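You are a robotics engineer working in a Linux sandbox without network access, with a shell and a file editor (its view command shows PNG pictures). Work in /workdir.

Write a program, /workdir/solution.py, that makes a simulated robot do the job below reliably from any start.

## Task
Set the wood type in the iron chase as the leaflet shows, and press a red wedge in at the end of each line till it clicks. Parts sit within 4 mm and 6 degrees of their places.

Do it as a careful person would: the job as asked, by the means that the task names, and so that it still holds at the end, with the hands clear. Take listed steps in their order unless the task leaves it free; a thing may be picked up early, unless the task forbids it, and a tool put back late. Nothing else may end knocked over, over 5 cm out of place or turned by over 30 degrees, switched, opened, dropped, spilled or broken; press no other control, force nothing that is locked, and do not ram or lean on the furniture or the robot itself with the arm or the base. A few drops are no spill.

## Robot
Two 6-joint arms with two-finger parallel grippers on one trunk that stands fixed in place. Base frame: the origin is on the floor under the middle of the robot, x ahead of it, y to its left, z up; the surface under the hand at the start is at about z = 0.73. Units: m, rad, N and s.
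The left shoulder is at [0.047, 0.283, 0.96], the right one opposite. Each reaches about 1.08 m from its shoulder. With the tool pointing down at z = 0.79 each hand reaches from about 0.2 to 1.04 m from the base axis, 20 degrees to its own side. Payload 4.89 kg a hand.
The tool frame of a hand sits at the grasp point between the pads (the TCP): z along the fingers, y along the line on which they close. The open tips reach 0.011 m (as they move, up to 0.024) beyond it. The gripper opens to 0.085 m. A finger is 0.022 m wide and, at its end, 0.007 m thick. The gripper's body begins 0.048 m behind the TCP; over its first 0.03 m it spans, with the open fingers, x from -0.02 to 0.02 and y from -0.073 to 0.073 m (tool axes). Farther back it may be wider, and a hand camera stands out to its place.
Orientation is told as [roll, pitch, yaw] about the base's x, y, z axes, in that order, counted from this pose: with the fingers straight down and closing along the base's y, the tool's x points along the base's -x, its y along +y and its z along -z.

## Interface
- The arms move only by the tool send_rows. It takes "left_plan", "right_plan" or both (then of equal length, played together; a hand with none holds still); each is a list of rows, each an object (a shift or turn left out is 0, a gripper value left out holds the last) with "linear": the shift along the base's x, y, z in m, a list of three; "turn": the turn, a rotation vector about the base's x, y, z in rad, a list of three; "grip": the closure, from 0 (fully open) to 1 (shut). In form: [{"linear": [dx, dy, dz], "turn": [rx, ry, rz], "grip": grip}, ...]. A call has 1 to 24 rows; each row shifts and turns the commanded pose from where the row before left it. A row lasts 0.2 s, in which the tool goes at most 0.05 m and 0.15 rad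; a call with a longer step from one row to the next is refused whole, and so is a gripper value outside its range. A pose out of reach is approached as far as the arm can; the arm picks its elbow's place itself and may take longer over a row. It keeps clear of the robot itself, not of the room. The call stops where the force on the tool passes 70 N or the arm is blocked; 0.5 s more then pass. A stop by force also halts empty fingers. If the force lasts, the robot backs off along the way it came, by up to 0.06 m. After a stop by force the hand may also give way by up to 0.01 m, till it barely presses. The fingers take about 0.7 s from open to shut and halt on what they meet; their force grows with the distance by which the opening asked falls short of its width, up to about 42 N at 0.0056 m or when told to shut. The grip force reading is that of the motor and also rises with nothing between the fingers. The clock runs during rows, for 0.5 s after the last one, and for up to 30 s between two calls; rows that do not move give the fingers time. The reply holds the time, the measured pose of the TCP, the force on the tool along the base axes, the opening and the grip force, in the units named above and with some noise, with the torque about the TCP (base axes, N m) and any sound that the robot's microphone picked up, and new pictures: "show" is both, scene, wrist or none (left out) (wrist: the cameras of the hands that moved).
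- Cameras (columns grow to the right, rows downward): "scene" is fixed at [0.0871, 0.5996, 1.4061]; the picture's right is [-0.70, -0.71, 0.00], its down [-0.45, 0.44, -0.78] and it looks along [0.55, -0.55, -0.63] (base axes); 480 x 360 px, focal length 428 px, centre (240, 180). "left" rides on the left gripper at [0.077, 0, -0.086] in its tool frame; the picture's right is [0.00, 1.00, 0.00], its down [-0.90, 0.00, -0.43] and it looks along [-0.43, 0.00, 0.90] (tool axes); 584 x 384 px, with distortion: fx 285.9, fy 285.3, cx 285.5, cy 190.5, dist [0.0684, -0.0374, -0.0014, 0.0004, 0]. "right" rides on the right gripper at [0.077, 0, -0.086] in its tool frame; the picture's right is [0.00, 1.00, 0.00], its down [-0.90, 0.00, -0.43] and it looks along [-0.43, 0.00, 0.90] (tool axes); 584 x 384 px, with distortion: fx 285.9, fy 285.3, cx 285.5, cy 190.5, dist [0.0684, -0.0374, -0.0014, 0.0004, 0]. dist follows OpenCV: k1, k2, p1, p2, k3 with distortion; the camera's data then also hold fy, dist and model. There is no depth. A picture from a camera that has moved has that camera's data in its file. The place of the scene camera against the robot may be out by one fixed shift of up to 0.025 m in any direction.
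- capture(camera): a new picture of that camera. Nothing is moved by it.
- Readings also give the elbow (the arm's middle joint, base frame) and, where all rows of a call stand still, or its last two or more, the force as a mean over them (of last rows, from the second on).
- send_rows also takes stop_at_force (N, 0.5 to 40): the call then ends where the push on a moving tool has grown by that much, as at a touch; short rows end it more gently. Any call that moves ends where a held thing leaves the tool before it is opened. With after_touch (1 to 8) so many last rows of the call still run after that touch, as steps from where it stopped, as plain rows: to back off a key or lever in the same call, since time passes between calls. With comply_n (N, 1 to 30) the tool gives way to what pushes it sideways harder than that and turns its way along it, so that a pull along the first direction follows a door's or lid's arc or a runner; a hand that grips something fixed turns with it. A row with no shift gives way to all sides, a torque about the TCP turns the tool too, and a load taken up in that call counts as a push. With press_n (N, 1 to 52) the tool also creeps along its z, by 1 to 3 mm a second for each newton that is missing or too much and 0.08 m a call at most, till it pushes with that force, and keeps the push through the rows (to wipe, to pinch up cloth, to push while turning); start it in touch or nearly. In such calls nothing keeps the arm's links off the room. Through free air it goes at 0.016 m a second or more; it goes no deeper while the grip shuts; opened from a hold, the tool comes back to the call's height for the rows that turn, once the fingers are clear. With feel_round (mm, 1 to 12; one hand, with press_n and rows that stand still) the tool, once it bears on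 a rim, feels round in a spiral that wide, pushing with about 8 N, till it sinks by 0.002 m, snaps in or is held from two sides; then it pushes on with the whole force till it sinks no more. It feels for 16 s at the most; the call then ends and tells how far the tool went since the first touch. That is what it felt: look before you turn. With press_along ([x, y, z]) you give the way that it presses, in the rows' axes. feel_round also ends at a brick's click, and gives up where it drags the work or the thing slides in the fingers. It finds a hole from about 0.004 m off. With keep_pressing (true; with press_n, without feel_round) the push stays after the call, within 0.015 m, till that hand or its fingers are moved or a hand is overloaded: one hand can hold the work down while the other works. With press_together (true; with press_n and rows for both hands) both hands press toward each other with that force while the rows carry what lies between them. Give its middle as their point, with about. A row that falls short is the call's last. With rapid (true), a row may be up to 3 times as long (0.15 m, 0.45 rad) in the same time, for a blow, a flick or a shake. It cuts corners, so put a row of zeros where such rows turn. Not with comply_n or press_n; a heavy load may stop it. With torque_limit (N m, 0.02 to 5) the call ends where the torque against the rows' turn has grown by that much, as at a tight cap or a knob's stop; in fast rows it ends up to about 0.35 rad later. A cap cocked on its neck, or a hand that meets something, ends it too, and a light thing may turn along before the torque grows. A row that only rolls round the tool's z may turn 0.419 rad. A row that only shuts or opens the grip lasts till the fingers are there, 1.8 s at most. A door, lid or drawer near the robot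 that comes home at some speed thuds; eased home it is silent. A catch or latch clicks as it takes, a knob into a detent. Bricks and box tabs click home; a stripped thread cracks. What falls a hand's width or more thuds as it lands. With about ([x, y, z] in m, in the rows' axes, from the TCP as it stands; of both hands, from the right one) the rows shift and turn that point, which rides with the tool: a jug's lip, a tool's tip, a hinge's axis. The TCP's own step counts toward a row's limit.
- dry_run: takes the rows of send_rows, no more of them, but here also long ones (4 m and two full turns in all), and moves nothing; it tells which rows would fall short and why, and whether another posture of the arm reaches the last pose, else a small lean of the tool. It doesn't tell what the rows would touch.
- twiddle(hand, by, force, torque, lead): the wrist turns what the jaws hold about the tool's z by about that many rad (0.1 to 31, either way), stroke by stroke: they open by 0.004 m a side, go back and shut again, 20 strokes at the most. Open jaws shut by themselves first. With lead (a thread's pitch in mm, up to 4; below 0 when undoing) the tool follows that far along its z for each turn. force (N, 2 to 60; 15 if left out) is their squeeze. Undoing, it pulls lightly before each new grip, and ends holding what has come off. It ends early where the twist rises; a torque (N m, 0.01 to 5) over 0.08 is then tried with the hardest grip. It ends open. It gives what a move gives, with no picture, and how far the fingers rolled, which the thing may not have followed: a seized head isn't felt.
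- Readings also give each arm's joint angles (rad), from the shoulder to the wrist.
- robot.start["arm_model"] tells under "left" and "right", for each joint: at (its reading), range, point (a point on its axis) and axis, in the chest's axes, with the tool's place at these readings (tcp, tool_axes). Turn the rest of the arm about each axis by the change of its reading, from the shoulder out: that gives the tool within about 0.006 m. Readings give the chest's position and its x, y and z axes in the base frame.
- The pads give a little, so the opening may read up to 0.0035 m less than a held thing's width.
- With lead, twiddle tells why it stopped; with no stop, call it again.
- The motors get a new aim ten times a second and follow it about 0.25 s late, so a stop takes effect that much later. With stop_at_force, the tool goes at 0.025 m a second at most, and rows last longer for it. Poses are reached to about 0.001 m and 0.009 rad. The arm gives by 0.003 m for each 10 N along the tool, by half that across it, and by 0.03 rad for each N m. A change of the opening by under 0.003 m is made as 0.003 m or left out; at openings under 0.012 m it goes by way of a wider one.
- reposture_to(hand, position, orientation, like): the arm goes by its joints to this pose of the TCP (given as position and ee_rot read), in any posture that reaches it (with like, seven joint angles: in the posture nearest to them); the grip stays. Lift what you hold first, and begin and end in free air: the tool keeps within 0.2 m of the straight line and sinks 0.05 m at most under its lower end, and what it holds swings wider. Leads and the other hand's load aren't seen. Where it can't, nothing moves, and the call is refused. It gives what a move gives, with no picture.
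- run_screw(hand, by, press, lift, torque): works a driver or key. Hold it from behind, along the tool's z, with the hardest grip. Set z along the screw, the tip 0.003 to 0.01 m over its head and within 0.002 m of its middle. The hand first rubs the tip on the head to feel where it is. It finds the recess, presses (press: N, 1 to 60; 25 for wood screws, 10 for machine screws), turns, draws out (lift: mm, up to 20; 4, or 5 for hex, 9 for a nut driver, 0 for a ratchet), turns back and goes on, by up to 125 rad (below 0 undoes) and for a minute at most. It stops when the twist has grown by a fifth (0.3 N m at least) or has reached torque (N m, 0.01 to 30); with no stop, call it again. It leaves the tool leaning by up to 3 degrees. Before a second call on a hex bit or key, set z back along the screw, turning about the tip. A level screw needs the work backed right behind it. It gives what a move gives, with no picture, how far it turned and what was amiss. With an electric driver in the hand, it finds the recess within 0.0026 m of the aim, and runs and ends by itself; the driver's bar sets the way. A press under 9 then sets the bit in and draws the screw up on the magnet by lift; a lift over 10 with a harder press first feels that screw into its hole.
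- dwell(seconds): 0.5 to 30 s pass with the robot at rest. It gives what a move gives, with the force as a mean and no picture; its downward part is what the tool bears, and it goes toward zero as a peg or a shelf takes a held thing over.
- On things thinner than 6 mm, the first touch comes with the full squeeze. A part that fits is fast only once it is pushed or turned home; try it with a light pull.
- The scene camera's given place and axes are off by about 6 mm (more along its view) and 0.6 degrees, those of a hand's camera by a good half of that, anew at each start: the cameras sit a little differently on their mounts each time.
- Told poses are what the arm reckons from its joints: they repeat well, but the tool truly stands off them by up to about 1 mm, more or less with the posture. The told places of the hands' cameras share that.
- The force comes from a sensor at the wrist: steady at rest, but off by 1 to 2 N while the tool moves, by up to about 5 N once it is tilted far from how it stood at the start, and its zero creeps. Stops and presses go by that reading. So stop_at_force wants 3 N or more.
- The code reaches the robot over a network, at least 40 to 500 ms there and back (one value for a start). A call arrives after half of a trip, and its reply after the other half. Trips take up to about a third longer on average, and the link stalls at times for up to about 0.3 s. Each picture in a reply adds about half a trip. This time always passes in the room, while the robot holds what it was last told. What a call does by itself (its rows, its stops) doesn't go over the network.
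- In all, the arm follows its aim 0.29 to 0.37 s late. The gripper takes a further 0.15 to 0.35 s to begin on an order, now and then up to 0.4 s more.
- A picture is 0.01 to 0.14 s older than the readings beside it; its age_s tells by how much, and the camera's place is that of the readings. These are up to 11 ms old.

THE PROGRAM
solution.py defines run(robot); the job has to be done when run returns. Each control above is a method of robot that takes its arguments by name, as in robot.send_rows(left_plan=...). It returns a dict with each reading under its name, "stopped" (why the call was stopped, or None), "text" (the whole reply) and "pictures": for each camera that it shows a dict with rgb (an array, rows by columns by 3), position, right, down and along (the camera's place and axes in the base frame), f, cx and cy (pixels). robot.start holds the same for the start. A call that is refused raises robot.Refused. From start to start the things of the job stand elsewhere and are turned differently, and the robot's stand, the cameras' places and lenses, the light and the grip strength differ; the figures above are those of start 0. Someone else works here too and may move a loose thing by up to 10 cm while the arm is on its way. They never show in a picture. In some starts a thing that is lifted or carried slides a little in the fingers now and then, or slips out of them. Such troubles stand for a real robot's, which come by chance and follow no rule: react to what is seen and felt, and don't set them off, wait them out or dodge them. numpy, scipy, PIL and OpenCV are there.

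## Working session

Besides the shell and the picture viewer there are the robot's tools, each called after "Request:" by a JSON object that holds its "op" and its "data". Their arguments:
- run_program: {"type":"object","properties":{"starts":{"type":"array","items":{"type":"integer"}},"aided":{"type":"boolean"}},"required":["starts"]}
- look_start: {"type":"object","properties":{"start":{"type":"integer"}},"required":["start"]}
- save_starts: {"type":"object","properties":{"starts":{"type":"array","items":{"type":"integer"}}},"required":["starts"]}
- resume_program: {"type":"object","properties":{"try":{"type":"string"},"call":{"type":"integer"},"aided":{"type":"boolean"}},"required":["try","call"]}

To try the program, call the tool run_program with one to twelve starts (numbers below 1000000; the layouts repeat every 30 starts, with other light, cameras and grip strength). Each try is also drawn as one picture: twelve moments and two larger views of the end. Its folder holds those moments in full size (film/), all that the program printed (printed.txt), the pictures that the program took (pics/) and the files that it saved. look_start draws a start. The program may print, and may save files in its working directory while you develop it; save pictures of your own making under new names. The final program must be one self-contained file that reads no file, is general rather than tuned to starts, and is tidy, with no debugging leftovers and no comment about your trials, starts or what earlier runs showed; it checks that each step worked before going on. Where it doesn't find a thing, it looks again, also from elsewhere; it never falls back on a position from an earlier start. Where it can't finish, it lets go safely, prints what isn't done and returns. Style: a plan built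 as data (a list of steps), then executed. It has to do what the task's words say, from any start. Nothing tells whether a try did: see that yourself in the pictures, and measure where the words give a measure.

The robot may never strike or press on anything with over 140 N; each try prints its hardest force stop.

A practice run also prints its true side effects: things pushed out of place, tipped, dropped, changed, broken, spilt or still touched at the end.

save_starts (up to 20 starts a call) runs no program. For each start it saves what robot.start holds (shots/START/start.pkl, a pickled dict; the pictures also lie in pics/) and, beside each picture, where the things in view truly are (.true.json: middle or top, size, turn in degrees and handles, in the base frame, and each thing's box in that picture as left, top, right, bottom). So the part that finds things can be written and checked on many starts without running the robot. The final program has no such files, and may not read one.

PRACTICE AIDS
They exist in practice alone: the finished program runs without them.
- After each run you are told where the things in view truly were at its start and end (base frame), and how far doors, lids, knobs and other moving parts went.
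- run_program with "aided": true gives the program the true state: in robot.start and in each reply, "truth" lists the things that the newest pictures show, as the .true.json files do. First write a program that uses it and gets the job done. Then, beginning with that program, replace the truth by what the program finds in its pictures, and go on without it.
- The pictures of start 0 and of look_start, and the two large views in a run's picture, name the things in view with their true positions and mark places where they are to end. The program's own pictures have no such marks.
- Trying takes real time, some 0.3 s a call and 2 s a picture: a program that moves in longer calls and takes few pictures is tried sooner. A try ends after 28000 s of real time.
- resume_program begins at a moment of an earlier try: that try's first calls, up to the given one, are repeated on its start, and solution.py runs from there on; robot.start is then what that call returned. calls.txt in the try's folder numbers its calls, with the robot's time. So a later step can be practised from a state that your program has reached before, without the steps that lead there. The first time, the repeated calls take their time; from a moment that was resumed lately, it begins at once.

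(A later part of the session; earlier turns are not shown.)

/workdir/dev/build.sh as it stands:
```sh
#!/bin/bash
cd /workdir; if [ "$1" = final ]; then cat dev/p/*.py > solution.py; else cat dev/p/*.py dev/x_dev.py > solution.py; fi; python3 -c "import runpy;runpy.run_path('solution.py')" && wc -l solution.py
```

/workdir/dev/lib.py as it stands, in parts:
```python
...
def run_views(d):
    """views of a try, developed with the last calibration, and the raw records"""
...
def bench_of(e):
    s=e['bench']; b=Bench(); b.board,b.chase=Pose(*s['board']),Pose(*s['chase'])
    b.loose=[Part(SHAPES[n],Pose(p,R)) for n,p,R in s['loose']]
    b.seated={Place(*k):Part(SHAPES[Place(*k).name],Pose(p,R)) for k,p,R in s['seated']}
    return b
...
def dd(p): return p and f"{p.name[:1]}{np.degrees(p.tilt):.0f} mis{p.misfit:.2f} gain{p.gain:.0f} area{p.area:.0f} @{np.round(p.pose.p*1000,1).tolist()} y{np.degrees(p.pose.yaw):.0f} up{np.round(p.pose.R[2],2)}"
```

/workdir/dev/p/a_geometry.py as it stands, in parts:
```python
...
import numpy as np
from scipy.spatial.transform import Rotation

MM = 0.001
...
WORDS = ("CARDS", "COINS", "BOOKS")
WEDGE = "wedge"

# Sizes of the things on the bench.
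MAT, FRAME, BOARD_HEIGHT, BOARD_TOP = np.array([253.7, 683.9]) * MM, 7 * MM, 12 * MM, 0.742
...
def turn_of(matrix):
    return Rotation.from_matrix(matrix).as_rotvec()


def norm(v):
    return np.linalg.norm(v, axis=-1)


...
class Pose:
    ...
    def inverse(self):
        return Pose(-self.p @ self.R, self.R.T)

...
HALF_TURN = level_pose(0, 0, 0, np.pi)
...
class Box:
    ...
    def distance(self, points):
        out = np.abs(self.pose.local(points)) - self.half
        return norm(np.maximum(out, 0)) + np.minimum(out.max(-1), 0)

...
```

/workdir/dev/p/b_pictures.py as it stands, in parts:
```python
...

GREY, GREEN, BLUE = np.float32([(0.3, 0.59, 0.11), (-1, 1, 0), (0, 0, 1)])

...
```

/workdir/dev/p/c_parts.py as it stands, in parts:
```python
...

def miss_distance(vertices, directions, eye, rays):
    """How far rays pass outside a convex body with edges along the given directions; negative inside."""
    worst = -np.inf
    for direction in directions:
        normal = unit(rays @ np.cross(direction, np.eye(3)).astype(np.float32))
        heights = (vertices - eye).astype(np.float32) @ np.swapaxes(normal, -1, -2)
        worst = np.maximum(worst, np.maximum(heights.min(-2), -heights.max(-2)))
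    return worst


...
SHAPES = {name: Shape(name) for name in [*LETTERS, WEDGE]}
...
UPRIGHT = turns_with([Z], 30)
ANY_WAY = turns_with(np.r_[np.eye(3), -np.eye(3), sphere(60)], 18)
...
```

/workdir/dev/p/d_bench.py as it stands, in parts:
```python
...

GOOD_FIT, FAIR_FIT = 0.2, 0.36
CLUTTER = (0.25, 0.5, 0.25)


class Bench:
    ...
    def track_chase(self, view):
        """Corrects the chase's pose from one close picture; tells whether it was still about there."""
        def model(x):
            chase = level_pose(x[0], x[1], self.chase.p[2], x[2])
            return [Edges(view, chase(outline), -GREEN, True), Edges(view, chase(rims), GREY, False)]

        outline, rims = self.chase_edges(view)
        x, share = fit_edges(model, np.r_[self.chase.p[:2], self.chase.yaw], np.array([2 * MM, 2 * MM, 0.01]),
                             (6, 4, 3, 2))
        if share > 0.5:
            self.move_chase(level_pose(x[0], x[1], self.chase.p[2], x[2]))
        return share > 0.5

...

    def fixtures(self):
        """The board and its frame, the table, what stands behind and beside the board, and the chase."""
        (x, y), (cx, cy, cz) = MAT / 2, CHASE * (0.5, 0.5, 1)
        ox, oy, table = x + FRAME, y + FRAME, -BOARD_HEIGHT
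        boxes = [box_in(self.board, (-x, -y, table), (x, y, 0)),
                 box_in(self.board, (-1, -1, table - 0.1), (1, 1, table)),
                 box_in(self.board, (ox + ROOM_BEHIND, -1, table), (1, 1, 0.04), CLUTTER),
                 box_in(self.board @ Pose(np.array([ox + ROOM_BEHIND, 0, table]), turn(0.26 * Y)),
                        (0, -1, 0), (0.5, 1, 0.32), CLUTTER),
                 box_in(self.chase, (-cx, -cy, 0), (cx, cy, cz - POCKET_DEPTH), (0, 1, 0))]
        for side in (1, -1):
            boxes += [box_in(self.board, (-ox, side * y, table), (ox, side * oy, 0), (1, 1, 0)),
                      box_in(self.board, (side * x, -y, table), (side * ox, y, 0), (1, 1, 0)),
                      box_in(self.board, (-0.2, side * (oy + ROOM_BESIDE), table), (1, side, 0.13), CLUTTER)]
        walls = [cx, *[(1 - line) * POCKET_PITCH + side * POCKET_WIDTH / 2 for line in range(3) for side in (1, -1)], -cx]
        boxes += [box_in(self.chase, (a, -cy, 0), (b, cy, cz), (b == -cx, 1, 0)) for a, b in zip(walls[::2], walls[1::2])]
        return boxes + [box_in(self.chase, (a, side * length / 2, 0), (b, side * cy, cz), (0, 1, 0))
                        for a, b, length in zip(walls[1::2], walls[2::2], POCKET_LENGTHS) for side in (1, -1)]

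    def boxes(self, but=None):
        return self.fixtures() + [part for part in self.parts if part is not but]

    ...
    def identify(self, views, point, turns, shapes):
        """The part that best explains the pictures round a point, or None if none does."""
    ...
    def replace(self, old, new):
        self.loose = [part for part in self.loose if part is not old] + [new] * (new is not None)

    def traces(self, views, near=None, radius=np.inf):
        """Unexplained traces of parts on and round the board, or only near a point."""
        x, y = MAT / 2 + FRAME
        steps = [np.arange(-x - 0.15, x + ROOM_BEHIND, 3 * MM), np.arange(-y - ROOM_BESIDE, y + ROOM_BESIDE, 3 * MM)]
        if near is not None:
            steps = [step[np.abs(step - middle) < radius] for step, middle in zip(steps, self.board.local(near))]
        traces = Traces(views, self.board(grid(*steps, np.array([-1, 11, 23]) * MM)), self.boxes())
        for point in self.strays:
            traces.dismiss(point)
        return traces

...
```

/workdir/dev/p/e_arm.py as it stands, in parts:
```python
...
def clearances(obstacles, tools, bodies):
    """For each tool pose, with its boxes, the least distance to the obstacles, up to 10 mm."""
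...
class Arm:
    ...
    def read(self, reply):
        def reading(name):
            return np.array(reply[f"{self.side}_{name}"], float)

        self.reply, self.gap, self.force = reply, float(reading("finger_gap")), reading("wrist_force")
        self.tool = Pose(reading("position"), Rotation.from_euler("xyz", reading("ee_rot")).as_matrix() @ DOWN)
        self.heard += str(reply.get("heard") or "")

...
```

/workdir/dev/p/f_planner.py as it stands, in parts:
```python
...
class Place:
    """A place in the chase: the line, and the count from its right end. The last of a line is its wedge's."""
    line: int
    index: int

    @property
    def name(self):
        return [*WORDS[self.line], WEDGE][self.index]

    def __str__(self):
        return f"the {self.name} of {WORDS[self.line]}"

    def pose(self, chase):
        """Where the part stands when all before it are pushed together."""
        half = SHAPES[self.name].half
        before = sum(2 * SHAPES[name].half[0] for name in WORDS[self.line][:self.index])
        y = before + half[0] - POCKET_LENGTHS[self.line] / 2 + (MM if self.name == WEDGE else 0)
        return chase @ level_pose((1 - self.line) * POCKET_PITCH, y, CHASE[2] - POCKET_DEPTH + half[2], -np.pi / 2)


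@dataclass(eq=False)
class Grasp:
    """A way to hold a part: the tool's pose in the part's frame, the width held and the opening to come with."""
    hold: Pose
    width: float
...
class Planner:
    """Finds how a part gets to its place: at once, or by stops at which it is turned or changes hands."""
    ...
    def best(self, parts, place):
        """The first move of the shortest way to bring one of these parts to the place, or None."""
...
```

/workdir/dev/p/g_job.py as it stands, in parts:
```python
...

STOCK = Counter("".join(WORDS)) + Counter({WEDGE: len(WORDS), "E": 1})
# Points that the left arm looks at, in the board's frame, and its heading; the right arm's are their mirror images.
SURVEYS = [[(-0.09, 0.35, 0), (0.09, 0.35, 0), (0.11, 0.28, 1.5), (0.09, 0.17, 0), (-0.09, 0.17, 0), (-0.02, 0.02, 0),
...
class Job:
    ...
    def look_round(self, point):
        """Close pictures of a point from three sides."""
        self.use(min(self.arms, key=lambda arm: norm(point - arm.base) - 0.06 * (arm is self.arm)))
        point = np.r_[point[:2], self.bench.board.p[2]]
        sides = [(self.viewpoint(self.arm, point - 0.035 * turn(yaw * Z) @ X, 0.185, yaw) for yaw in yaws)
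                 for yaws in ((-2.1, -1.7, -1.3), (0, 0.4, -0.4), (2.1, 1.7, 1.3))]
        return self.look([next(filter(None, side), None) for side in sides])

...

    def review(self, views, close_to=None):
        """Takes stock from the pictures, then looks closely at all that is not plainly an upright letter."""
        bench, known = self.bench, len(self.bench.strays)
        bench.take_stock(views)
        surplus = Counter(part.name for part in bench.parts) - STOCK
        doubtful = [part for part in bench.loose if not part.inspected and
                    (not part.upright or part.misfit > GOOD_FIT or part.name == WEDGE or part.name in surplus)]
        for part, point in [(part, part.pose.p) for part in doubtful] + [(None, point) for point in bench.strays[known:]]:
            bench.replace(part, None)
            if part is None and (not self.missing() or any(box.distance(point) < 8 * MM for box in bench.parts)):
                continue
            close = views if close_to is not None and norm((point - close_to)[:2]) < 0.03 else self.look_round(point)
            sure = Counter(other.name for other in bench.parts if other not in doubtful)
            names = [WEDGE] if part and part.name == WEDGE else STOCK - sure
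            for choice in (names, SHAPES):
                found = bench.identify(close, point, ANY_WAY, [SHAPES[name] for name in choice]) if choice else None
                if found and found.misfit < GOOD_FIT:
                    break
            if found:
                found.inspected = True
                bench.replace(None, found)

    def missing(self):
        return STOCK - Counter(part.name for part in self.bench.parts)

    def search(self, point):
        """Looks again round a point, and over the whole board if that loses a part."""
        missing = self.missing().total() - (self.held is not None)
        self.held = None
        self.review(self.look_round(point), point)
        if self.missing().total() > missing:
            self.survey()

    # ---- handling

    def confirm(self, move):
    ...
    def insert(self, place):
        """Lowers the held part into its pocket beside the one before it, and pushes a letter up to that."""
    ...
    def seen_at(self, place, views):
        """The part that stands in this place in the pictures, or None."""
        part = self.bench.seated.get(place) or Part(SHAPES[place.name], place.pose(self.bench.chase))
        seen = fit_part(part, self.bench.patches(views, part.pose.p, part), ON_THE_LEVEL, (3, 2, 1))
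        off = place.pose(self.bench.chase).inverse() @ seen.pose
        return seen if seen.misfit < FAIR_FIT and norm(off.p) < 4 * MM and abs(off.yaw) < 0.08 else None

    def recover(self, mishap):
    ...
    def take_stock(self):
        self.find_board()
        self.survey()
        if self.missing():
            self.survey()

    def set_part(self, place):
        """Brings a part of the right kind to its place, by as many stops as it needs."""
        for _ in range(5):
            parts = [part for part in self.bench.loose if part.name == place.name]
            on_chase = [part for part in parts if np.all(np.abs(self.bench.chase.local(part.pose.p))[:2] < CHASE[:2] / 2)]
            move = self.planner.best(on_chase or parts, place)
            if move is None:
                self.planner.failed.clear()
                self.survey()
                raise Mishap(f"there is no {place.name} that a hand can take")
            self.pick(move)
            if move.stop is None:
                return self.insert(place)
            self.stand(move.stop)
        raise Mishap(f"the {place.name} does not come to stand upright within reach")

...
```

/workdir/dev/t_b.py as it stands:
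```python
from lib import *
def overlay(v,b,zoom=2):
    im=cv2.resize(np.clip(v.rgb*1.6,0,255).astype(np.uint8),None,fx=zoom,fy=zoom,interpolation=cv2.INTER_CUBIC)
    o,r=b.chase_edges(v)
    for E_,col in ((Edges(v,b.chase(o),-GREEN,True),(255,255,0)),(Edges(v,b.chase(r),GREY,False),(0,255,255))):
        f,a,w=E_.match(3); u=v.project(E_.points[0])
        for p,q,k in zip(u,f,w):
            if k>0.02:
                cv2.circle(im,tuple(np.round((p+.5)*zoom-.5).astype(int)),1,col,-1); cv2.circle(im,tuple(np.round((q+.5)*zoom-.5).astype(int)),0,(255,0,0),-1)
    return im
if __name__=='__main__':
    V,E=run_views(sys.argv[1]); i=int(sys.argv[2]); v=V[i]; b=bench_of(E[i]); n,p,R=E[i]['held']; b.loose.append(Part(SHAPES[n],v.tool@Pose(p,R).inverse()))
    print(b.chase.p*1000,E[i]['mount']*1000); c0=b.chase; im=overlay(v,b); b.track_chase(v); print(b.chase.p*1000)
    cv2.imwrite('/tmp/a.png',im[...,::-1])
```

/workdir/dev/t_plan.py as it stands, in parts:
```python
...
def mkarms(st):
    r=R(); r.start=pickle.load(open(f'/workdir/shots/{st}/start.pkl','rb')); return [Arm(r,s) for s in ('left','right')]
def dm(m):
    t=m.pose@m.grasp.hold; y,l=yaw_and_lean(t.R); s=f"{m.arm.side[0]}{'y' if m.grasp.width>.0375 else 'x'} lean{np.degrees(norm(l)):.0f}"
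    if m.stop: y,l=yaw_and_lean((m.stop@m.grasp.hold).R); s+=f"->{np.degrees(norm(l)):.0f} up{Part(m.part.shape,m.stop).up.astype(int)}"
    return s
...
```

View /tmp/a.png

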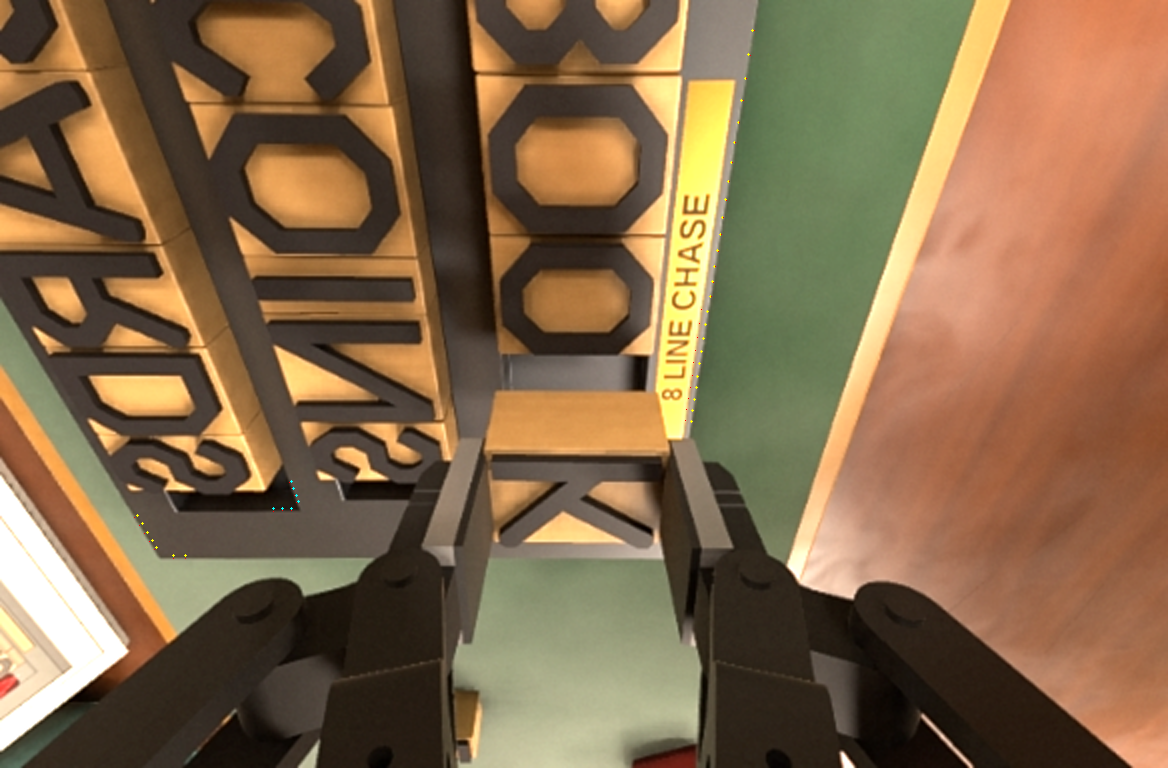

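```bash
cd /workdir; python3 - <<'EOF'
def sub(p,*pairs):
    s=open(p).read()
    for a,b in pairs:
        assert a in s,(p,a); s=s.replace(a,b)
    open(p,'w').write(s)
open('dev/ed.py','w').write('''def sub(p,*pairs):
    p='/workdir/dev/p/'+p; s=open(p).read()
    for a,b in pairs:
        assert a in s,(p,a); s=s.replace(a,b)
    open(p,'w').write(s)
def between(p,a,b,new):
    p='/workdir/dev/p/'+p; s=open(p).read(); i=s.index(a); j=s.index(b,i); open(p,'w').write(s[:i]+new+s[j:])
''')
import sys; sys.path.insert(0,'dev'); from ed import *
sub('a_geometry.py',("from scipy.spatial","from scipy.optimize import linear_sum_assignment\nfrom scipy.spatial"),
 ('WEDGE = "wedge"\n','WEDGE = "wedge"\nSTOCK = Counter("".join(WORDS)) + Counter({WEDGE: len(WORDS), "E": 1})\n'))
sub('b_pictures.py',("GREY, GREEN, BLUE = np.float32([(0.3, 0.59, 0.11), (-1, 1, 0), (0, 0, 1)])",
 "# Colour channels in which edges are looked for. The last one falls from iron, wood or brass to the green mat.\nGREY, GREEN, BLUE, NOT_MAT = np.float32([(0.3, 0.59, 0.11), (-1, 1, 0), (0, 0, 1), (0.6, -1, 0.4)])"))
sub('d_bench.py',("-GREEN","NOT_MAT"),("np.array([2 * MM, 2 * MM, 0.01])","np.array([MM, MM, 0.006])"),
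('''    def fixtures(self):''','''    def missing(self):
        return STOCK - Counter(part.name for part in self.parts)

    def doubtful(self):
        """The loose parts that need a close look: all but plainly upright letters, and any beyond the stock."""
        count, found = Counter(part.name for part in self.seated.values()), []
        for part in sorted(self.loose, key=lambda part: (not part.upright, part.misfit)):
            count[part.name] += 1
            if not part.inspected and (not part.plain or count[part.name] > STOCK[part.name]):
                found.append(part)
        return found

    def fixtures(self):'''),
('''    def traces(self, views''','''    def inspect(self, cases):
        """Settles what lies at each (part or None, point, close views); hidden letters are told by elimination."""
        unread = []
        for part, point, views in cases:
            self.replace(part, None)
            if part and part.name == WEDGE:
                found = self.identify(views, point, ANY_WAY, [part.shape])
            else:
                found = self.identify(views, point, UPRIGHT, list(SHAPES.values()))
            if found and (found.plain or part and found.name == part.name == WEDGE):
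                found.inspected = True
            else:
                found = found or part
                unread.append((found, point, views))
            self.replace(None, found)
        vague = [part for part, _, _ in unread]
        names = list((STOCK - Counter(part.name for part in self.parts if part not in vague)).elements())
        readings = []
        for part, point, views in unread:
            self.replace(part, None)
            fits = {name: self.identify(views, point, ANY_WAY, [SHAPES[name]]) for name in set(names)}
            readings.append([fits[name] for name in names])
            self.replace(None, part)
        self.loose = [part for part in self.loose if part not in vague]
        gains = np.reshape([fit.gain if fit else 0 for row in readings for fit in row], (len(unread), len(names)))
        for found in filter(None, [readings[i][k] for i, k in zip(*linear_sum_assignment(gains, maximize=True))]):
            if all(norm(found.pose.p - other.pose.p) > 13 * MM for other in self.parts):
                found.inspected = True
                self.replace(None, found)

    def traces(self, views'''))
sub('c_parts.py',('''    @property
    def up(self):''','''    @property
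    def plain(self):
        """Whether it is an upright letter that was seen well."""
        return self.upright and self.misfit < GOOD_FIT and self.name != WEDGE

    @property
    def up(self):'''),("def miss_distance(","GOOD_FIT, FAIR_FIT = 0.2, 0.36\n\n\ndef miss_distance("))
sub('d_bench.py',("GOOD_FIT, FAIR_FIT = 0.2, 0.36\n",""))
between('g_job.py',"    def review(","    def search(",'''    def review(self, views, close_to=None):
        """Takes stock from the pictures, then looks closely at all that is not plainly an upright letter."""
        def close_views(point):
            return views if close_to is not None and norm((point - close_to)[:2]) < 0.03 else self.look_round(point)

        bench, known = self.bench, len(self.bench.strays)
        bench.take_stock(views)
        cases = [(part, part.pose.p) for part in bench.doubtful()]
        cases += [(None, point) for point in bench.strays[known:]
                  if bench.missing() and all(part.distance(point) > 8 * MM for part in bench.parts)]
        bench.inspect([(part, point, close_views(point)) for part, point in cases])

''')
sub('g_job.py',('''STOCK = Counter("".join(WORDS)) + Counter({WEDGE: len(WORDS), "E": 1})\n''',''),("self.missing()","self.bench.missing()"),
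('''            on_chase = [part for part in parts if np.all''','''            for part in parts:
                if place.holds(part, self.bench.chase):
                    self.bench.replace(part, None)
                    self.bench.seated[place] = part
                    return None
            on_chase = [part for part in parts if np.all'''),
('''                self.planner.failed.clear()
''','''                self.planner.failed.clear()
                for part in self.bench.loose:
                    part.inspected = False
'''),
('''        off = place.pose(self.bench.chase).inverse() @ seen.pose
        return seen if seen.misfit < FAIR_FIT and norm(off.p) < 4 * MM and abs(off.yaw) < 0.08 else None
''','''        return seen if seen.misfit < FAIR_FIT and place.holds(seen, self.bench.chase) else None
'''))
sub('f_planner.py',('''

@dataclass(eq=False)
class Grasp:''','''
    def holds(self, part, chase):
        """Whether a part stands in this place, the right way round."""
        off = self.pose(chase).inverse() @ part.pose
        turned = min(norm(turn_of(R)) for R in [off.R, off.R @ HALF_TURN.R][:1 + part.shape.symmetric])
        return norm(off.p) < 3.5 * MM and turned < 0.08


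@dataclass(eq=False)
class Grasp:'''))
EOF
cd dev; sed -i 's/-GREEN,True/NOT_MAT,True/' t_b.py; python3 t_b.py 013_start8 77; cat t_cal.py; cat > t_a.py <<'EOF'
from t_plan import *
for run,idx,pts,st in (('013_start10',(20,23,26),None,10),('013_start24',(35,),None,24)):
    V,E=run_views(run); b=bench_of(E[20]); b.loose=[]; t=time.time()
    b.take_stock(V[4:18]); D=b.doubtful(); print([dd(p) for p in D])
    cases=[]
    for p in D:
        i=min(range(20,36,3),key=lambda i:norm((E[i-1]['p']-p.pose.p)[:2])); cases.append((p,p.pose.p,V[i-2:i+1]))
    b.inspect(cases); print(time.time()-t,b.missing()); print('\n'.join(dd(p) for p in b.loose if not p.plain))
    pl=Planner(b,mkarms(st))
    for p in b.loose:
        if p.name=='S' and not p.upright:
            m=pl.best([p],Place(2,4)); print(m and (dm(m),clearances(b.boxes(but=m.part),[m.pose@m.grasp.hold],[m.grasp.boxes])[0]))
EOF
python3 t_a.py
```

```text
[843.73 124.76 741.94] [-1.74 -0.67 -0.3   7.57  0.19 -3.18]
[843.42 124.79 741.94]
from lib import *
OLD=pickle.load(open('cal.pkl','rb'))
for st in logs():
    vs,cams=raw(st); b=Bench(); t0=time.time()
    for v in vs[:2]: calibrate_on_pads(v.camera,[v])
    w0=[v.camera.white for v in vs[:2]]; m0=np.array([v.camera.mount[:3] for v in vs[:2]])
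    ok=b.find_board(vs[:2],level_pose(0.7,0,BOARD_TOP,0),0.45,0.6,0.005); b.board=b.board or level_pose(*OLD[st][[12,13,18,14]]); b0=b.board
    sv=[v for v in vs if v.tag in('survey','overview')]
    for s in cams: calibrate_on_pads(cams[s],[v for v in sv if v.side==s])
    ok2=b.find_board(sv,b.board,0.08,0.15,0.002); b1=b.board
    b.find_chase(sv); c0=b.chase; t1=time.time()
    ok3=b.calibrate(sv)
    o=OLD[st]; d=lambda a,c:np.r_[(a.p-c.p)[:2]*1000,np.degrees(a.yaw-c.yaw)].round(1)
    print(st,ok,ok2,ok3,d(b0,b.board),d(b1,b.board),d(c0,b.chase),'vs old',(b.chase.p-(o[15],o[16],o[18]))*1000,'w',np.abs(np.array(w0)-[c.white for c in cams.values()]).max().round(3),np.abs(m0-[c.mount[:3] for c in cams.values()]).max().round(4),'%.1f %.1f'%(t1-t0,time.time()-t1))
    pickle.dump(([(*p.p,p.yaw) for p in (b.board,b.chase)],{s:(c.mount,c.white) for s,c in cams.items()}),open(f'cal/{st}.pkl','wb'))
['w0 mis0.02 gain1702 area1997 @[607.7, -10.4, 751.5] y140 up[ 0. -0.  1.]', 'w0 mis0.04 gain1200 area1530 @[639.5, -152.0, 751.5] y-21 up[ 0. -0.  1.]', 'w90 mis0.04 gain857 area934 @[681.5, 491.8, 738.5] y-36 up[-1. -0. -0.]', 'E49 mis0.12 gain1034 area1911 @[735.5, -235.3, 751.0] y-145 up[-0.61 -0.44  0.66]', 'I16 mis0.51 gain492 area1142 @[577.9, -123.5, 745.4] y21 up[-0.23  0.15  0.96]']
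21.52853751182556 Counter()
w0 mis0.03 gain2109 area2664 @[607.2, -10.6, 751.5] y-39 up[ 0. -0.  1.]
w0 mis0.05 gain1627 area2328 @[639.1, -151.4, 751.5] y-20 up[0. 0. 1.]
w90 mis0.03 gain2263 area2585 @[681.0, 491.0, 738.5] y-50 up[1. 0. 0.]
S45 mis0.06 gain1182 area2277 @[735.2, -235.9, 751.3] y-144 up[-0.58 -0.4   0.71]
S90 mis0.08 gain1290 area2147 @[575.3, -124.2, 740.0] y174 up[1. 0. 0.]
('rx lean36->35 up[0 0 1]', np.float64(0.0070757134190027535))
('ly lean45->45 up[0 0 1]', np.float64(0.004136038969321073))
['w0 mis0.02 gain1142 area1309 @[691.4, -272.5, 751.6] y61 up[-0. -0.  1.]', 'w0 mis0.04 gain1216 area1661 @[681.7, 300.7, 751.6] y-100 up[ 0. -0.  1.]', 'R0 mis0.25 gain1245 area2868 @[805.6, 343.2, 753.1] y95 up[-0.  0.  1.]', 'w90 mis0.03 gain1031 area1067 @[571.9, -82.9, 738.6] y-14 up[ 1. -0.  0.]', 'I23 mis0.29 gain99 area632 @[881.4, 340.1, 748.4] y-5 up[-0.37 -0.12  0.92]']
20.589779376983643 Counter()
w0 mis0.03 gain2124 area2698 @[691.1, -271.9, 751.6] y61 up[-0. -0.  1.]
w0 mis0.04 gain1803 area2433 @[681.0, 300.5, 751.6] y-101 up[-0. -0.  1.]
w90 mis0.02 gain2550 area2897 @[571.9, -82.8, 738.6] y156 up[-1. -0. -0.]
S59 mis0.22 gain588 area2066 @[878.7, 342.6, 746.7] y9 up[-0.85  0.06  0.52]
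('ly lean32->0 up[-1  0  0]', np.float64(0.003939072542118719))
```

```bash
cd /workdir; dev/build.sh
```

```text
1722 solution.py
```

Request:
{"op": "run_program", "data": {"starts": [10,24,13,16,7,9,1,4]}}

```text
start 10: the program ran to its end; ended at 1055 s after 345 calls; force stops 0; side effects: none; picture: runs/014_start10/film.png
truly, at the start (base frame, m): letter c block middle [0.655, -0.203, 0.754], turned -73.0 degrees; letter a block middle [0.603, 0.36, 0.754], turned 94.0 degrees; letter r block middle [0.829, 0.416, 0.754], turned -93.0 degrees; letter d block middle [0.756, 0.3, 0.754], turned -90.0 degrees; letter s block middle [0.576, -0.124, 0.74], turned 23.0 degrees; letter c block middle [0.829, -0.098, 0.754], turned -87.0 degrees; letter o block middle [0.829, -0.03, 0.754], turned -91.0 degrees; letter i block middle [0.56, 0.271, 0.742], turned -91.0 degrees; letter n block middle [0.839, -0.215, 0.754], turned -174.0 degrees; letter s block middle [0.829, 0.348, 0.754], turned -94.0 degrees; letter b block middle [0.754, 0.416, 0.754], turned -89.0 degrees; letter o block middle [0.808, 0.286, 0.754], turned 178.0 degrees; letter o block middle [0.754, -0.03, 0.754], turned -88.0 degrees; letter k block middle [0.72, -0.098, 0.754], turned -29.0 degrees; letter s block middle [0.736, -0.236, 0.751], turned -143.0 degrees; red wedge middle [0.682, 0.492, 0.739], turned -95.0 degrees
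truly, at the end (base frame, m): letter c block middle [0.798, 0.061, 0.76], turned -90.0 degrees; letter a block middle [0.798, 0.089, 0.76], turned -90.0 degrees; letter r block middle [0.798, 0.118, 0.76], turned -90.0 degrees; letter d block middle [0.798, 0.144, 0.76], turned -90.0 degrees; letter s block middle [0.689, 0.171, 0.76], turned -90.0 degrees; letter c block middle [0.743, 0.066, 0.76], turned -90.0 degrees; letter o block middle [0.689, 0.117, 0.76], turned -90.0 degrees; letter i block middle [0.743, 0.114, 0.76], turned 90.0 degrees; letter n block middle [0.744, 0.137, 0.76], turned -90.0 degrees; letter s block middle [0.798, 0.168, 0.76], turned 90.0 degrees; letter b block middle [0.689, 0.06, 0.76], turned -90.0 degrees; letter o block middle [0.744, 0.092, 0.76], turned 90.0 degrees; letter o block middle [0.689, 0.087, 0.76], turned -90.0 degrees; letter k block middle [0.69, 0.146, 0.76], turned -90.0 degrees; letter s block middle [0.744, 0.163, 0.76], turned 90.0 degrees; red wedge middle [0.69, 0.192, 0.758], turned 90.0 degrees
set the S of BOOKS: the S is not between the fingers as it should be
check the finished forme: out of place in the chase: the D of CARDS
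Not done: check the finished forme

start 24: the program ran to its end; ended at 1006 s after 323 calls; force stops 0; side effects: none; picture: runs/014_start24/film.png
truly, at the start (base frame, m): letter c block middle [0.601, -0.221, 0.754], turned -106.0 degrees; letter a block middle [0.569, 0.217, 0.742], turned 150.0 degrees; letter r block middle [0.805, 0.343, 0.754], turned 94.0 degrees; letter d block middle [0.754, 0.23, 0.754], turned -88.0 degrees; letter s block middle [0.653, -0.082, 0.754], turned -8.0 degrees; letter c block middle [0.796, -0.143, 0.754], turned -36.0 degrees; letter o block middle [0.801, -0.066, 0.754], turned -112.0 degrees; letter i block middle [0.617, 0.325, 0.754], turned -163.0 degrees; letter n block middle [0.819, -0.256, 0.754], turned -69.0 degrees; letter s block middle [0.88, 0.341, 0.746], turned 178.0 degrees; letter b block middle [0.783, 0.395, 0.754], turned 79.0 degrees; letter o block middle [0.812, 0.234, 0.754], turned -12.0 degrees; letter o block middle [0.74, -0.136, 0.754], turned 157.0 degrees; letter k block middle [0.862, 0.068, 0.754], turned 5.0 degrees; letter s block middle [0.746, -0.247, 0.754], turned 164.0 degrees; red wedge middle [0.681, 0.3, 0.752], turned 79.0 degrees
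truly, at the end (base frame, m): letter c block middle [0.798, 0.012, 0.76], turned -90.0 degrees; letter a block middle [0.798, 0.039, 0.76], turned -90.0 degrees; letter r block middle [0.798, 0.069, 0.76], turned -90.0 degrees; letter d block middle [0.798, 0.095, 0.76], turned -90.0 degrees; letter s block middle [0.798, 0.119, 0.76], turned 90.0 degrees; letter c block middle [0.744, 0.017, 0.76], turned -90.0 degrees; letter o block middle [0.69, 0.067, 0.76], turned 90.0 degrees; letter i block middle [0.744, 0.065, 0.76], turned 90.0 degrees; letter n block middle [0.744, 0.088, 0.76], turned -90.0 degrees; letter s block middle [0.689, 0.121, 0.76], turned 90.0 degrees; letter b block middle [0.69, 0.01, 0.76], turned -90.0 degrees; letter o block middle [0.69, 0.037, 0.76], turned 90.0 degrees; letter o block middle [0.744, 0.043, 0.76], turned 90.0 degrees; letter k block middle [0.69, 0.096, 0.76], turned -90.0 degrees; letter s block middle [0.744, 0.114, 0.76], turned 90.0 degrees; red wedge middle [0.798, 0.14, 0.758], turned -90.0 degrees
truly, parts that move: numbering press knob turns from 0 (shut) to 18 (open) degrees: -0 at the start, -0 to -0 on the way, -0 at the end; sleeve heat sealer bar turns from 0 (shut) to 24 (open) degrees: -0 at the start, -0 to -0 on the way, -0 at the end
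set the S of COINS: the right arm was stopped on its way: stopped in row 5 (right hand): the held thing left the tool; the commanded pose is now the measured one
The three lines are set and their wedges have clicked.

start 13: the program ran to its end; ended at 1757 s after 532 calls; force stops 0; side effects: none; picture: runs/014_start13/film.png
truly, at the start (base frame, m): letter c block middle [0.769, -0.092, 0.754], turned -95.0 degrees; letter a block middle [0.569, 0.475, 0.754], turned -23.0 degrees; letter r block middle [0.779, 0.466, 0.754], turned -93.0 degrees; letter d block middle [0.704, 0.33, 0.754], turned -88.0 degrees; letter s block middle [0.64, -0.066, 0.754], turned 26.0 degrees; letter c block middle [0.812, 0.123, 0.754], turned 4.0 degrees; letter o block middle [0.79, 0.009, 0.754], turned -15.0 degrees; letter i block middle [0.524, 0.364, 0.737], turned -12.0 degrees; letter n block middle [0.791, -0.204, 0.746], turned -107.0 degrees; letter s block middle [0.779, 0.398, 0.754], turned -94.0 degrees; letter b block middle [0.694, 0.493, 0.754], turned -151.0 degrees; letter o block middle [0.774, 0.31, 0.754], turned 168.0 degrees; letter o block middle [0.702, 0.029, 0.754], turned 111.0 degrees; letter k block middle [0.704, -0.048, 0.754], turned -92.0 degrees; letter s block middle [0.588, -0.12, 0.754], turned -170.0 degrees; red wedge middle [0.634, 0.383, 0.752], turned -75.0 degrees
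truly, at the end (base frame, m): letter c block middle [0.695, 0.116, 0.76], turned -90.0 degrees; letter a block middle [0.749, 0.139, 0.76], turned -90.0 degrees; letter r block middle [0.749, 0.168, 0.76], turned -90.0 degrees; letter d block middle [0.749, 0.195, 0.76], turned -90.0 degrees; letter s block middle [0.695, 0.213, 0.76], turned 90.0 degrees; letter c block middle [0.749, 0.111, 0.76], turned -90.0 degrees; letter o block middle [0.694, 0.142, 0.76], turned -90.0 degrees; letter i block middle [0.694, 0.164, 0.76], turned -90.0 degrees; letter n block middle [0.695, 0.187, 0.76], turned -90.0 degrees; letter s block middle [0.641, 0.221, 0.76], turned -90.0 degrees; letter b block middle [0.64, 0.11, 0.76], turned -90.0 degrees; letter o block middle [0.64, 0.167, 0.76], turned 90.0 degrees; letter o block middle [0.64, 0.137, 0.76], turned -90.0 degrees; letter k block middle [0.641, 0.196, 0.76], turned -90.0 degrees; letter s block middle [0.748, 0.219, 0.76], turned -90.0 degrees; red wedge middle [0.748, 0.24, 0.758], turned 90.0 degrees
set the I of COINS: there is no I that a hand can take
set the I of COINS: the I is not between the fingers as it should be
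set the I of COINS: the right arm did not get where it was sent
set the I of COINS: the I is not where it was
set the I of COINS: the I met something over the free spot
set the I of COINS: the I met something over the free spot
set the I of COINS: the I met something over the free spot
set the I of COINS: there is no I that a hand can take
The three lines are set and their wedges have clicked.

start 16: the program ran to its end; ended at 1059 s after 357 calls; force stops 0; side effects: none; picture: runs/014_start16/film.png
truly, at the start (base frame, m): letter c block middle [0.708, -0.3, 0.741], turned -38.0 degrees; letter a block middle [0.712, 0.357, 0.754], turned 11.0 degrees; letter r block middle [0.879, 0.366, 0.754], turned -93.0 degrees; letter d block middle [0.804, 0.23, 0.754], turned -88.0 degrees; letter s block middle [0.83, -0.193, 0.754], turned 21.0 degrees; letter c block middle [0.863, -0.141, 0.754], turned 70.0 degrees; letter o block middle [0.85, -0.083, 0.754], turned -79.0 degrees; letter i block middle [0.672, 0.446, 0.737], turned 118.0 degrees; letter n block middle [0.696, -0.143, 0.754], turned 122.0 degrees; letter s block middle [0.895, 0.279, 0.754], turned 80.0 degrees; letter b block middle [0.824, 0.342, 0.754], turned -86.0 degrees; letter o block middle [0.879, 0.23, 0.754], turned -93.0 degrees; letter o block middle [0.779, -0.066, 0.754], turned -171.0 degrees; letter k block middle [0.781, -0.132, 0.754], turned -145.0 degrees; letter s block middle [0.878, -0.268, 0.754], turned 155.0 degrees; red wedge middle [0.667, 0.264, 0.752], turned 110.0 degrees
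truly, at the end (base frame, m): letter c block middle [0.794, 0.017, 0.76], turned -90.0 degrees; letter a block middle [0.848, 0.039, 0.76], turned -90.0 degrees; letter r block middle [0.848, 0.069, 0.76], turned -90.0 degrees; letter d block middle [0.848, 0.095, 0.76], turned -90.0 degrees; letter s block middle [0.794, 0.114, 0.76], turned 90.0 degrees; letter c block middle [0.848, 0.012, 0.76], turned -90.0 degrees; letter o block middle [0.74, 0.067, 0.76], turned 90.0 degrees; letter i block middle [0.794, 0.065, 0.76], turned 90.0 degrees; letter n block middle [0.794, 0.088, 0.76], turned 90.0 degrees; letter s block middle [0.848, 0.12, 0.76], turned -90.0 degrees; letter b block middle [0.74, 0.01, 0.76], turned -90.0 degrees; letter o block middle [0.74, 0.037, 0.76], turned 90.0 degrees; letter o block middle [0.794, 0.043, 0.76], turned 90.0 degrees; letter k block middle [0.74, 0.096, 0.76], turned -90.0 degrees; letter s block middle [0.74, 0.121, 0.76], turned -90.0 degrees; red wedge middle [0.848, 0.14, 0.758], turned -90.0 degrees
set the I of COINS: the I is not where it was
set the I of COINS: the I is not between the fingers as it should be
The three lines are set and their wedges have clicked.

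start 7: the program ran to its end; ended at 933 s after 326 calls; force stops 0; side effects: none; picture: runs/014_start7/film.png
truly, at the start (base frame, m): letter c block middle [0.788, 0.041, 0.754], turned -23.0 degrees; letter a block middle [0.765, 0.402, 0.754], turned 2.0 degrees; letter r block middle [0.929, 0.516, 0.754], turned -93.0 degrees; letter d block middle [0.854, 0.38, 0.754], turned -88.0 degrees; letter s block middle [0.703, -0.091, 0.754], turned -126.0 degrees; letter c block middle [0.909, 0.002, 0.754], turned 111.0 degrees; letter o block middle [0.929, 0.07, 0.754], turned -91.0 degrees; letter i block middle [0.681, 0.433, 0.737], turned 38.0 degrees; letter n block middle [0.858, -0.138, 0.749], turned 60.0 degrees; letter s block middle [0.929, 0.448, 0.754], turned -94.0 degrees; letter b block middle [0.84, 0.522, 0.754], turned 47.0 degrees; letter o block middle [0.945, 0.4, 0.754], turned 60.0 degrees; letter o block middle [0.862, 0.058, 0.754], turned 54.0 degrees; letter k block middle [0.854, 0.002, 0.754], turned -92.0 degrees; letter s block middle [0.722, 0.049, 0.754], turned 131.0 degrees; red wedge middle [0.786, 0.61, 0.74], turned -64.0 degrees
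truly, at the end (base frame, m): letter c block middle [0.898, 0.161, 0.76], turned -90.0 degrees; letter a block middle [0.899, 0.189, 0.76], turned -90.0 degrees; letter r block middle [0.899, 0.218, 0.76], turned -90.0 degrees; letter d block middle [0.899, 0.244, 0.76], turned -90.0 degrees; letter s block middle [0.845, 0.264, 0.76], turned 90.0 degrees; letter c block middle [0.845, 0.166, 0.76], turned -90.0 degrees; letter o block middle [0.79, 0.217, 0.76], turned -90.0 degrees; letter i block middle [0.844, 0.214, 0.76], turned -90.0 degrees; letter n block middle [0.845, 0.237, 0.76], turned -90.0 degrees; letter s block middle [0.79, 0.271, 0.76], turned 90.0 degrees; letter b block middle [0.79, 0.16, 0.76], turned -90.0 degrees; letter o block middle [0.79, 0.187, 0.76], turned 90.0 degrees; letter o block middle [0.844, 0.192, 0.76], turned -90.0 degrees; letter k block middle [0.791, 0.246, 0.76], turned -90.0 degrees; letter s block middle [0.898, 0.268, 0.76], turned -90.0 degrees; red wedge middle [0.844, 0.285, 0.758], turned 90.0 degrees
set the I of COINS: the I is not between the fingers as it should be
set the N of COINS: the N is not where it was
The three lines are set and their wedges have clicked.

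start 9: the program ran to its end; ended at 817 s after 313 calls; force stops 0; side effects: none; picture: runs/014_start9/film.png
truly, at the start (base frame, m): letter c block middle [0.772, -0.058, 0.754], turned -125.0 degrees; letter a block middle [0.756, 0.467, 0.754], turned 18.0 degrees; letter r block middle [0.949, 0.516, 0.754], turned -36.0 degrees; letter d block middle [0.854, 0.38, 0.754], turned -88.0 degrees; letter s block middle [0.938, -0.04, 0.754], turned -18.0 degrees; letter c block middle [0.948, 0.019, 0.754], turned -84.0 degrees; letter o block middle [0.929, 0.07, 0.754], turned -91.0 degrees; letter i block middle [0.671, 0.481, 0.742], turned -81.0 degrees; letter n block middle [0.901, -0.116, 0.754], turned -36.0 degrees; letter s block middle [0.806, 0.44, 0.754], turned 0.0 degrees; letter b block middle [0.854, 0.516, 0.754], turned -89.0 degrees; letter o block middle [0.929, 0.38, 0.754], turned -93.0 degrees; letter o block middle [0.848, 0.06, 0.754], turned -123.0 degrees; letter k block middle [0.854, 0.002, 0.754], turned -92.0 degrees; letter s block middle [0.716, 0.071, 0.754], turned 40.0 degrees; red wedge middle [0.779, 0.516, 0.752], turned -90.0 degrees
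truly, at the end (base frame, m): letter c block middle [0.898, 0.161, 0.76], turned -90.0 degrees; letter a block middle [0.898, 0.189, 0.76], turned -90.0 degrees; letter r block middle [0.898, 0.218, 0.76], turned -90.0 degrees; letter d block middle [0.898, 0.245, 0.76], turned -90.0 degrees; letter s block middle [0.79, 0.271, 0.76], turned -90.0 degrees; letter c block middle [0.844, 0.166, 0.76], turned -90.0 degrees; letter o block middle [0.79, 0.217, 0.76], turned -90.0 degrees; letter i block middle [0.844, 0.214, 0.76], turned -90.0 degrees; letter n block middle [0.844, 0.237, 0.76], turned -90.0 degrees; letter s block middle [0.898, 0.269, 0.76], turned 90.0 degrees; letter b block middle [0.79, 0.16, 0.76], turned -90.0 degrees; letter o block middle [0.79, 0.187, 0.76], turned -90.0 degrees; letter o block middle [0.844, 0.192, 0.76], turned 90.0 degrees; letter k block middle [0.79, 0.246, 0.76], turned -90.0 degrees; letter s block middle [0.844, 0.264, 0.76], turned 90.0 degrees; red wedge middle [0.844, 0.285, 0.758], turned -90.0 degrees
set the D of CARDS: the D is not between the fingers as it should be
check the finished forme: out of place in the chase: the D of CARDS
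Not done: check the finished forme

start 1: the program ran to its end; ended at 1041 s after 346 calls; force stops 0; side effects: none; picture: runs/014_start1/film.png
truly, at the start (base frame, m): letter c block middle [0.608, -0.14, 0.754], turned 162.0 degrees; letter a block middle [0.647, 0.498, 0.747], turned -15.0 degrees; letter r block middle [0.842, 0.406, 0.754], turned 84.0 degrees; letter d block middle [0.758, 0.299, 0.754], turned 39.0 degrees; letter s block middle [0.647, -0.054, 0.754], turned -171.0 degrees; letter c block middle [0.827, -0.106, 0.754], turned -174.0 degrees; letter o block middle [0.829, -0.03, 0.754], turned -91.0 degrees; letter i block middle [0.641, 0.268, 0.754], turned 87.0 degrees; letter n block middle [0.839, -0.233, 0.751], turned 59.0 degrees; letter s block middle [0.808, 0.361, 0.754], turned -76.0 degrees; letter b block middle [0.782, 0.444, 0.754], turned -175.0 degrees; letter o block middle [0.829, 0.28, 0.754], turned -93.0 degrees; letter o block middle [0.739, -0.046, 0.754], turned -170.0 degrees; letter k block middle [0.754, -0.098, 0.754], turned -92.0 degrees; letter s block middle [0.679, -0.119, 0.754], turned -103.0 degrees; red wedge middle [0.618, 0.359, 0.752], turned 139.0 degrees
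truly, at the end (base frame, m): letter c block middle [0.798, 0.061, 0.76], turned -90.0 degrees; letter a block middle [0.798, 0.089, 0.76], turned -90.0 degrees; letter r block middle [0.798, 0.118, 0.76], turned -90.0 degrees; letter d block middle [0.798, 0.145, 0.76], turned -90.0 degrees; letter s block middle [0.798, 0.169, 0.76], turned -90.0 degrees; letter c block middle [0.744, 0.066, 0.76], turned -90.0 degrees; letter o block middle [0.69, 0.087, 0.76], turned 90.0 degrees; letter i block middle [0.744, 0.115, 0.76], turned 90.0 degrees; letter n block middle [0.744, 0.137, 0.76], turned 90.0 degrees; letter s block middle [0.69, 0.171, 0.76], turned 90.0 degrees; letter b block middle [0.69, 0.06, 0.76], turned -90.0 degrees; letter o block middle [0.744, 0.093, 0.76], turned -90.0 degrees; letter o block middle [0.69, 0.117, 0.76], turned -90.0 degrees; letter k block middle [0.69, 0.146, 0.76], turned -90.0 degrees; letter s block middle [0.744, 0.164, 0.76], turned -90.0 degrees; red wedge middle [0.798, 0.19, 0.758], turned -90.0 degrees
The three lines are set and their wedges have clicked.

start 4: the program ran to its end; ended at 785 s after 287 calls; force stops 0; side effects: none; picture: runs/014_start4/film.png
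truly, at the start (base frame, m): letter c block middle [0.679, -0.065, 0.754], turned -140.0 degrees; letter a block middle [0.524, 0.551, 0.746], turned -76.0 degrees; letter r block middle [0.756, 0.509, 0.754], turned 3.0 degrees; letter d block middle [0.704, 0.38, 0.754], turned -88.0 degrees; letter s block middle [0.734, -0.063, 0.754], turned -50.0 degrees; letter c block middle [0.779, 0.002, 0.754], turned -87.0 degrees; letter o block middle [0.772, 0.054, 0.754], turned 102.0 degrees; letter i block middle [0.585, 0.449, 0.754], turned -13.0 degrees; letter n block middle [0.73, -0.122, 0.754], turned -176.0 degrees; letter s block middle [0.779, 0.448, 0.754], turned -94.0 degrees; letter b block middle [0.649, 0.416, 0.754], turned 51.0 degrees; letter o block middle [0.779, 0.38, 0.754], turned -93.0 degrees; letter o block middle [0.704, 0.07, 0.754], turned -88.0 degrees; letter k block middle [0.704, 0.002, 0.754], turned -92.0 degrees; letter s block middle [0.595, -0.121, 0.754], turned 96.0 degrees; red wedge middle [0.652, 0.602, 0.74], turned -124.0 degrees
truly, at the end (base frame, m): letter c block middle [0.748, 0.161, 0.76], turned -90.0 degrees; letter a block middle [0.749, 0.189, 0.76], turned -90.0 degrees; letter r block middle [0.749, 0.218, 0.76], turned -90.0 degrees; letter d block middle [0.749, 0.245, 0.76], turned -90.0 degrees; letter s block middle [0.64, 0.271, 0.76], turned -90.0 degrees; letter c block middle [0.694, 0.166, 0.76], turned -90.0 degrees; letter o block middle [0.64, 0.217, 0.76], turned 90.0 degrees; letter i block middle [0.695, 0.215, 0.76], turned -90.0 degrees; letter n block middle [0.695, 0.237, 0.76], turned 90.0 degrees; letter s block middle [0.748, 0.269, 0.76], turned 90.0 degrees; letter b block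 middle [0.64, 0.16, 0.76], turned -90.0 degrees; letter o block middle [0.695, 0.193, 0.76], turned 90.0 degrees; letter o block middle [0.64, 0.187, 0.76], turned 90.0 degrees; letter k block middle [0.64, 0.246, 0.76], turned -90.0 degrees; letter s block middle [0.695, 0.264, 0.76], turned 90.0 degrees; red wedge middle [0.694, 0.285, 0.758], turned -90.0 degrees
The three lines are set and their wedges have clicked.
```

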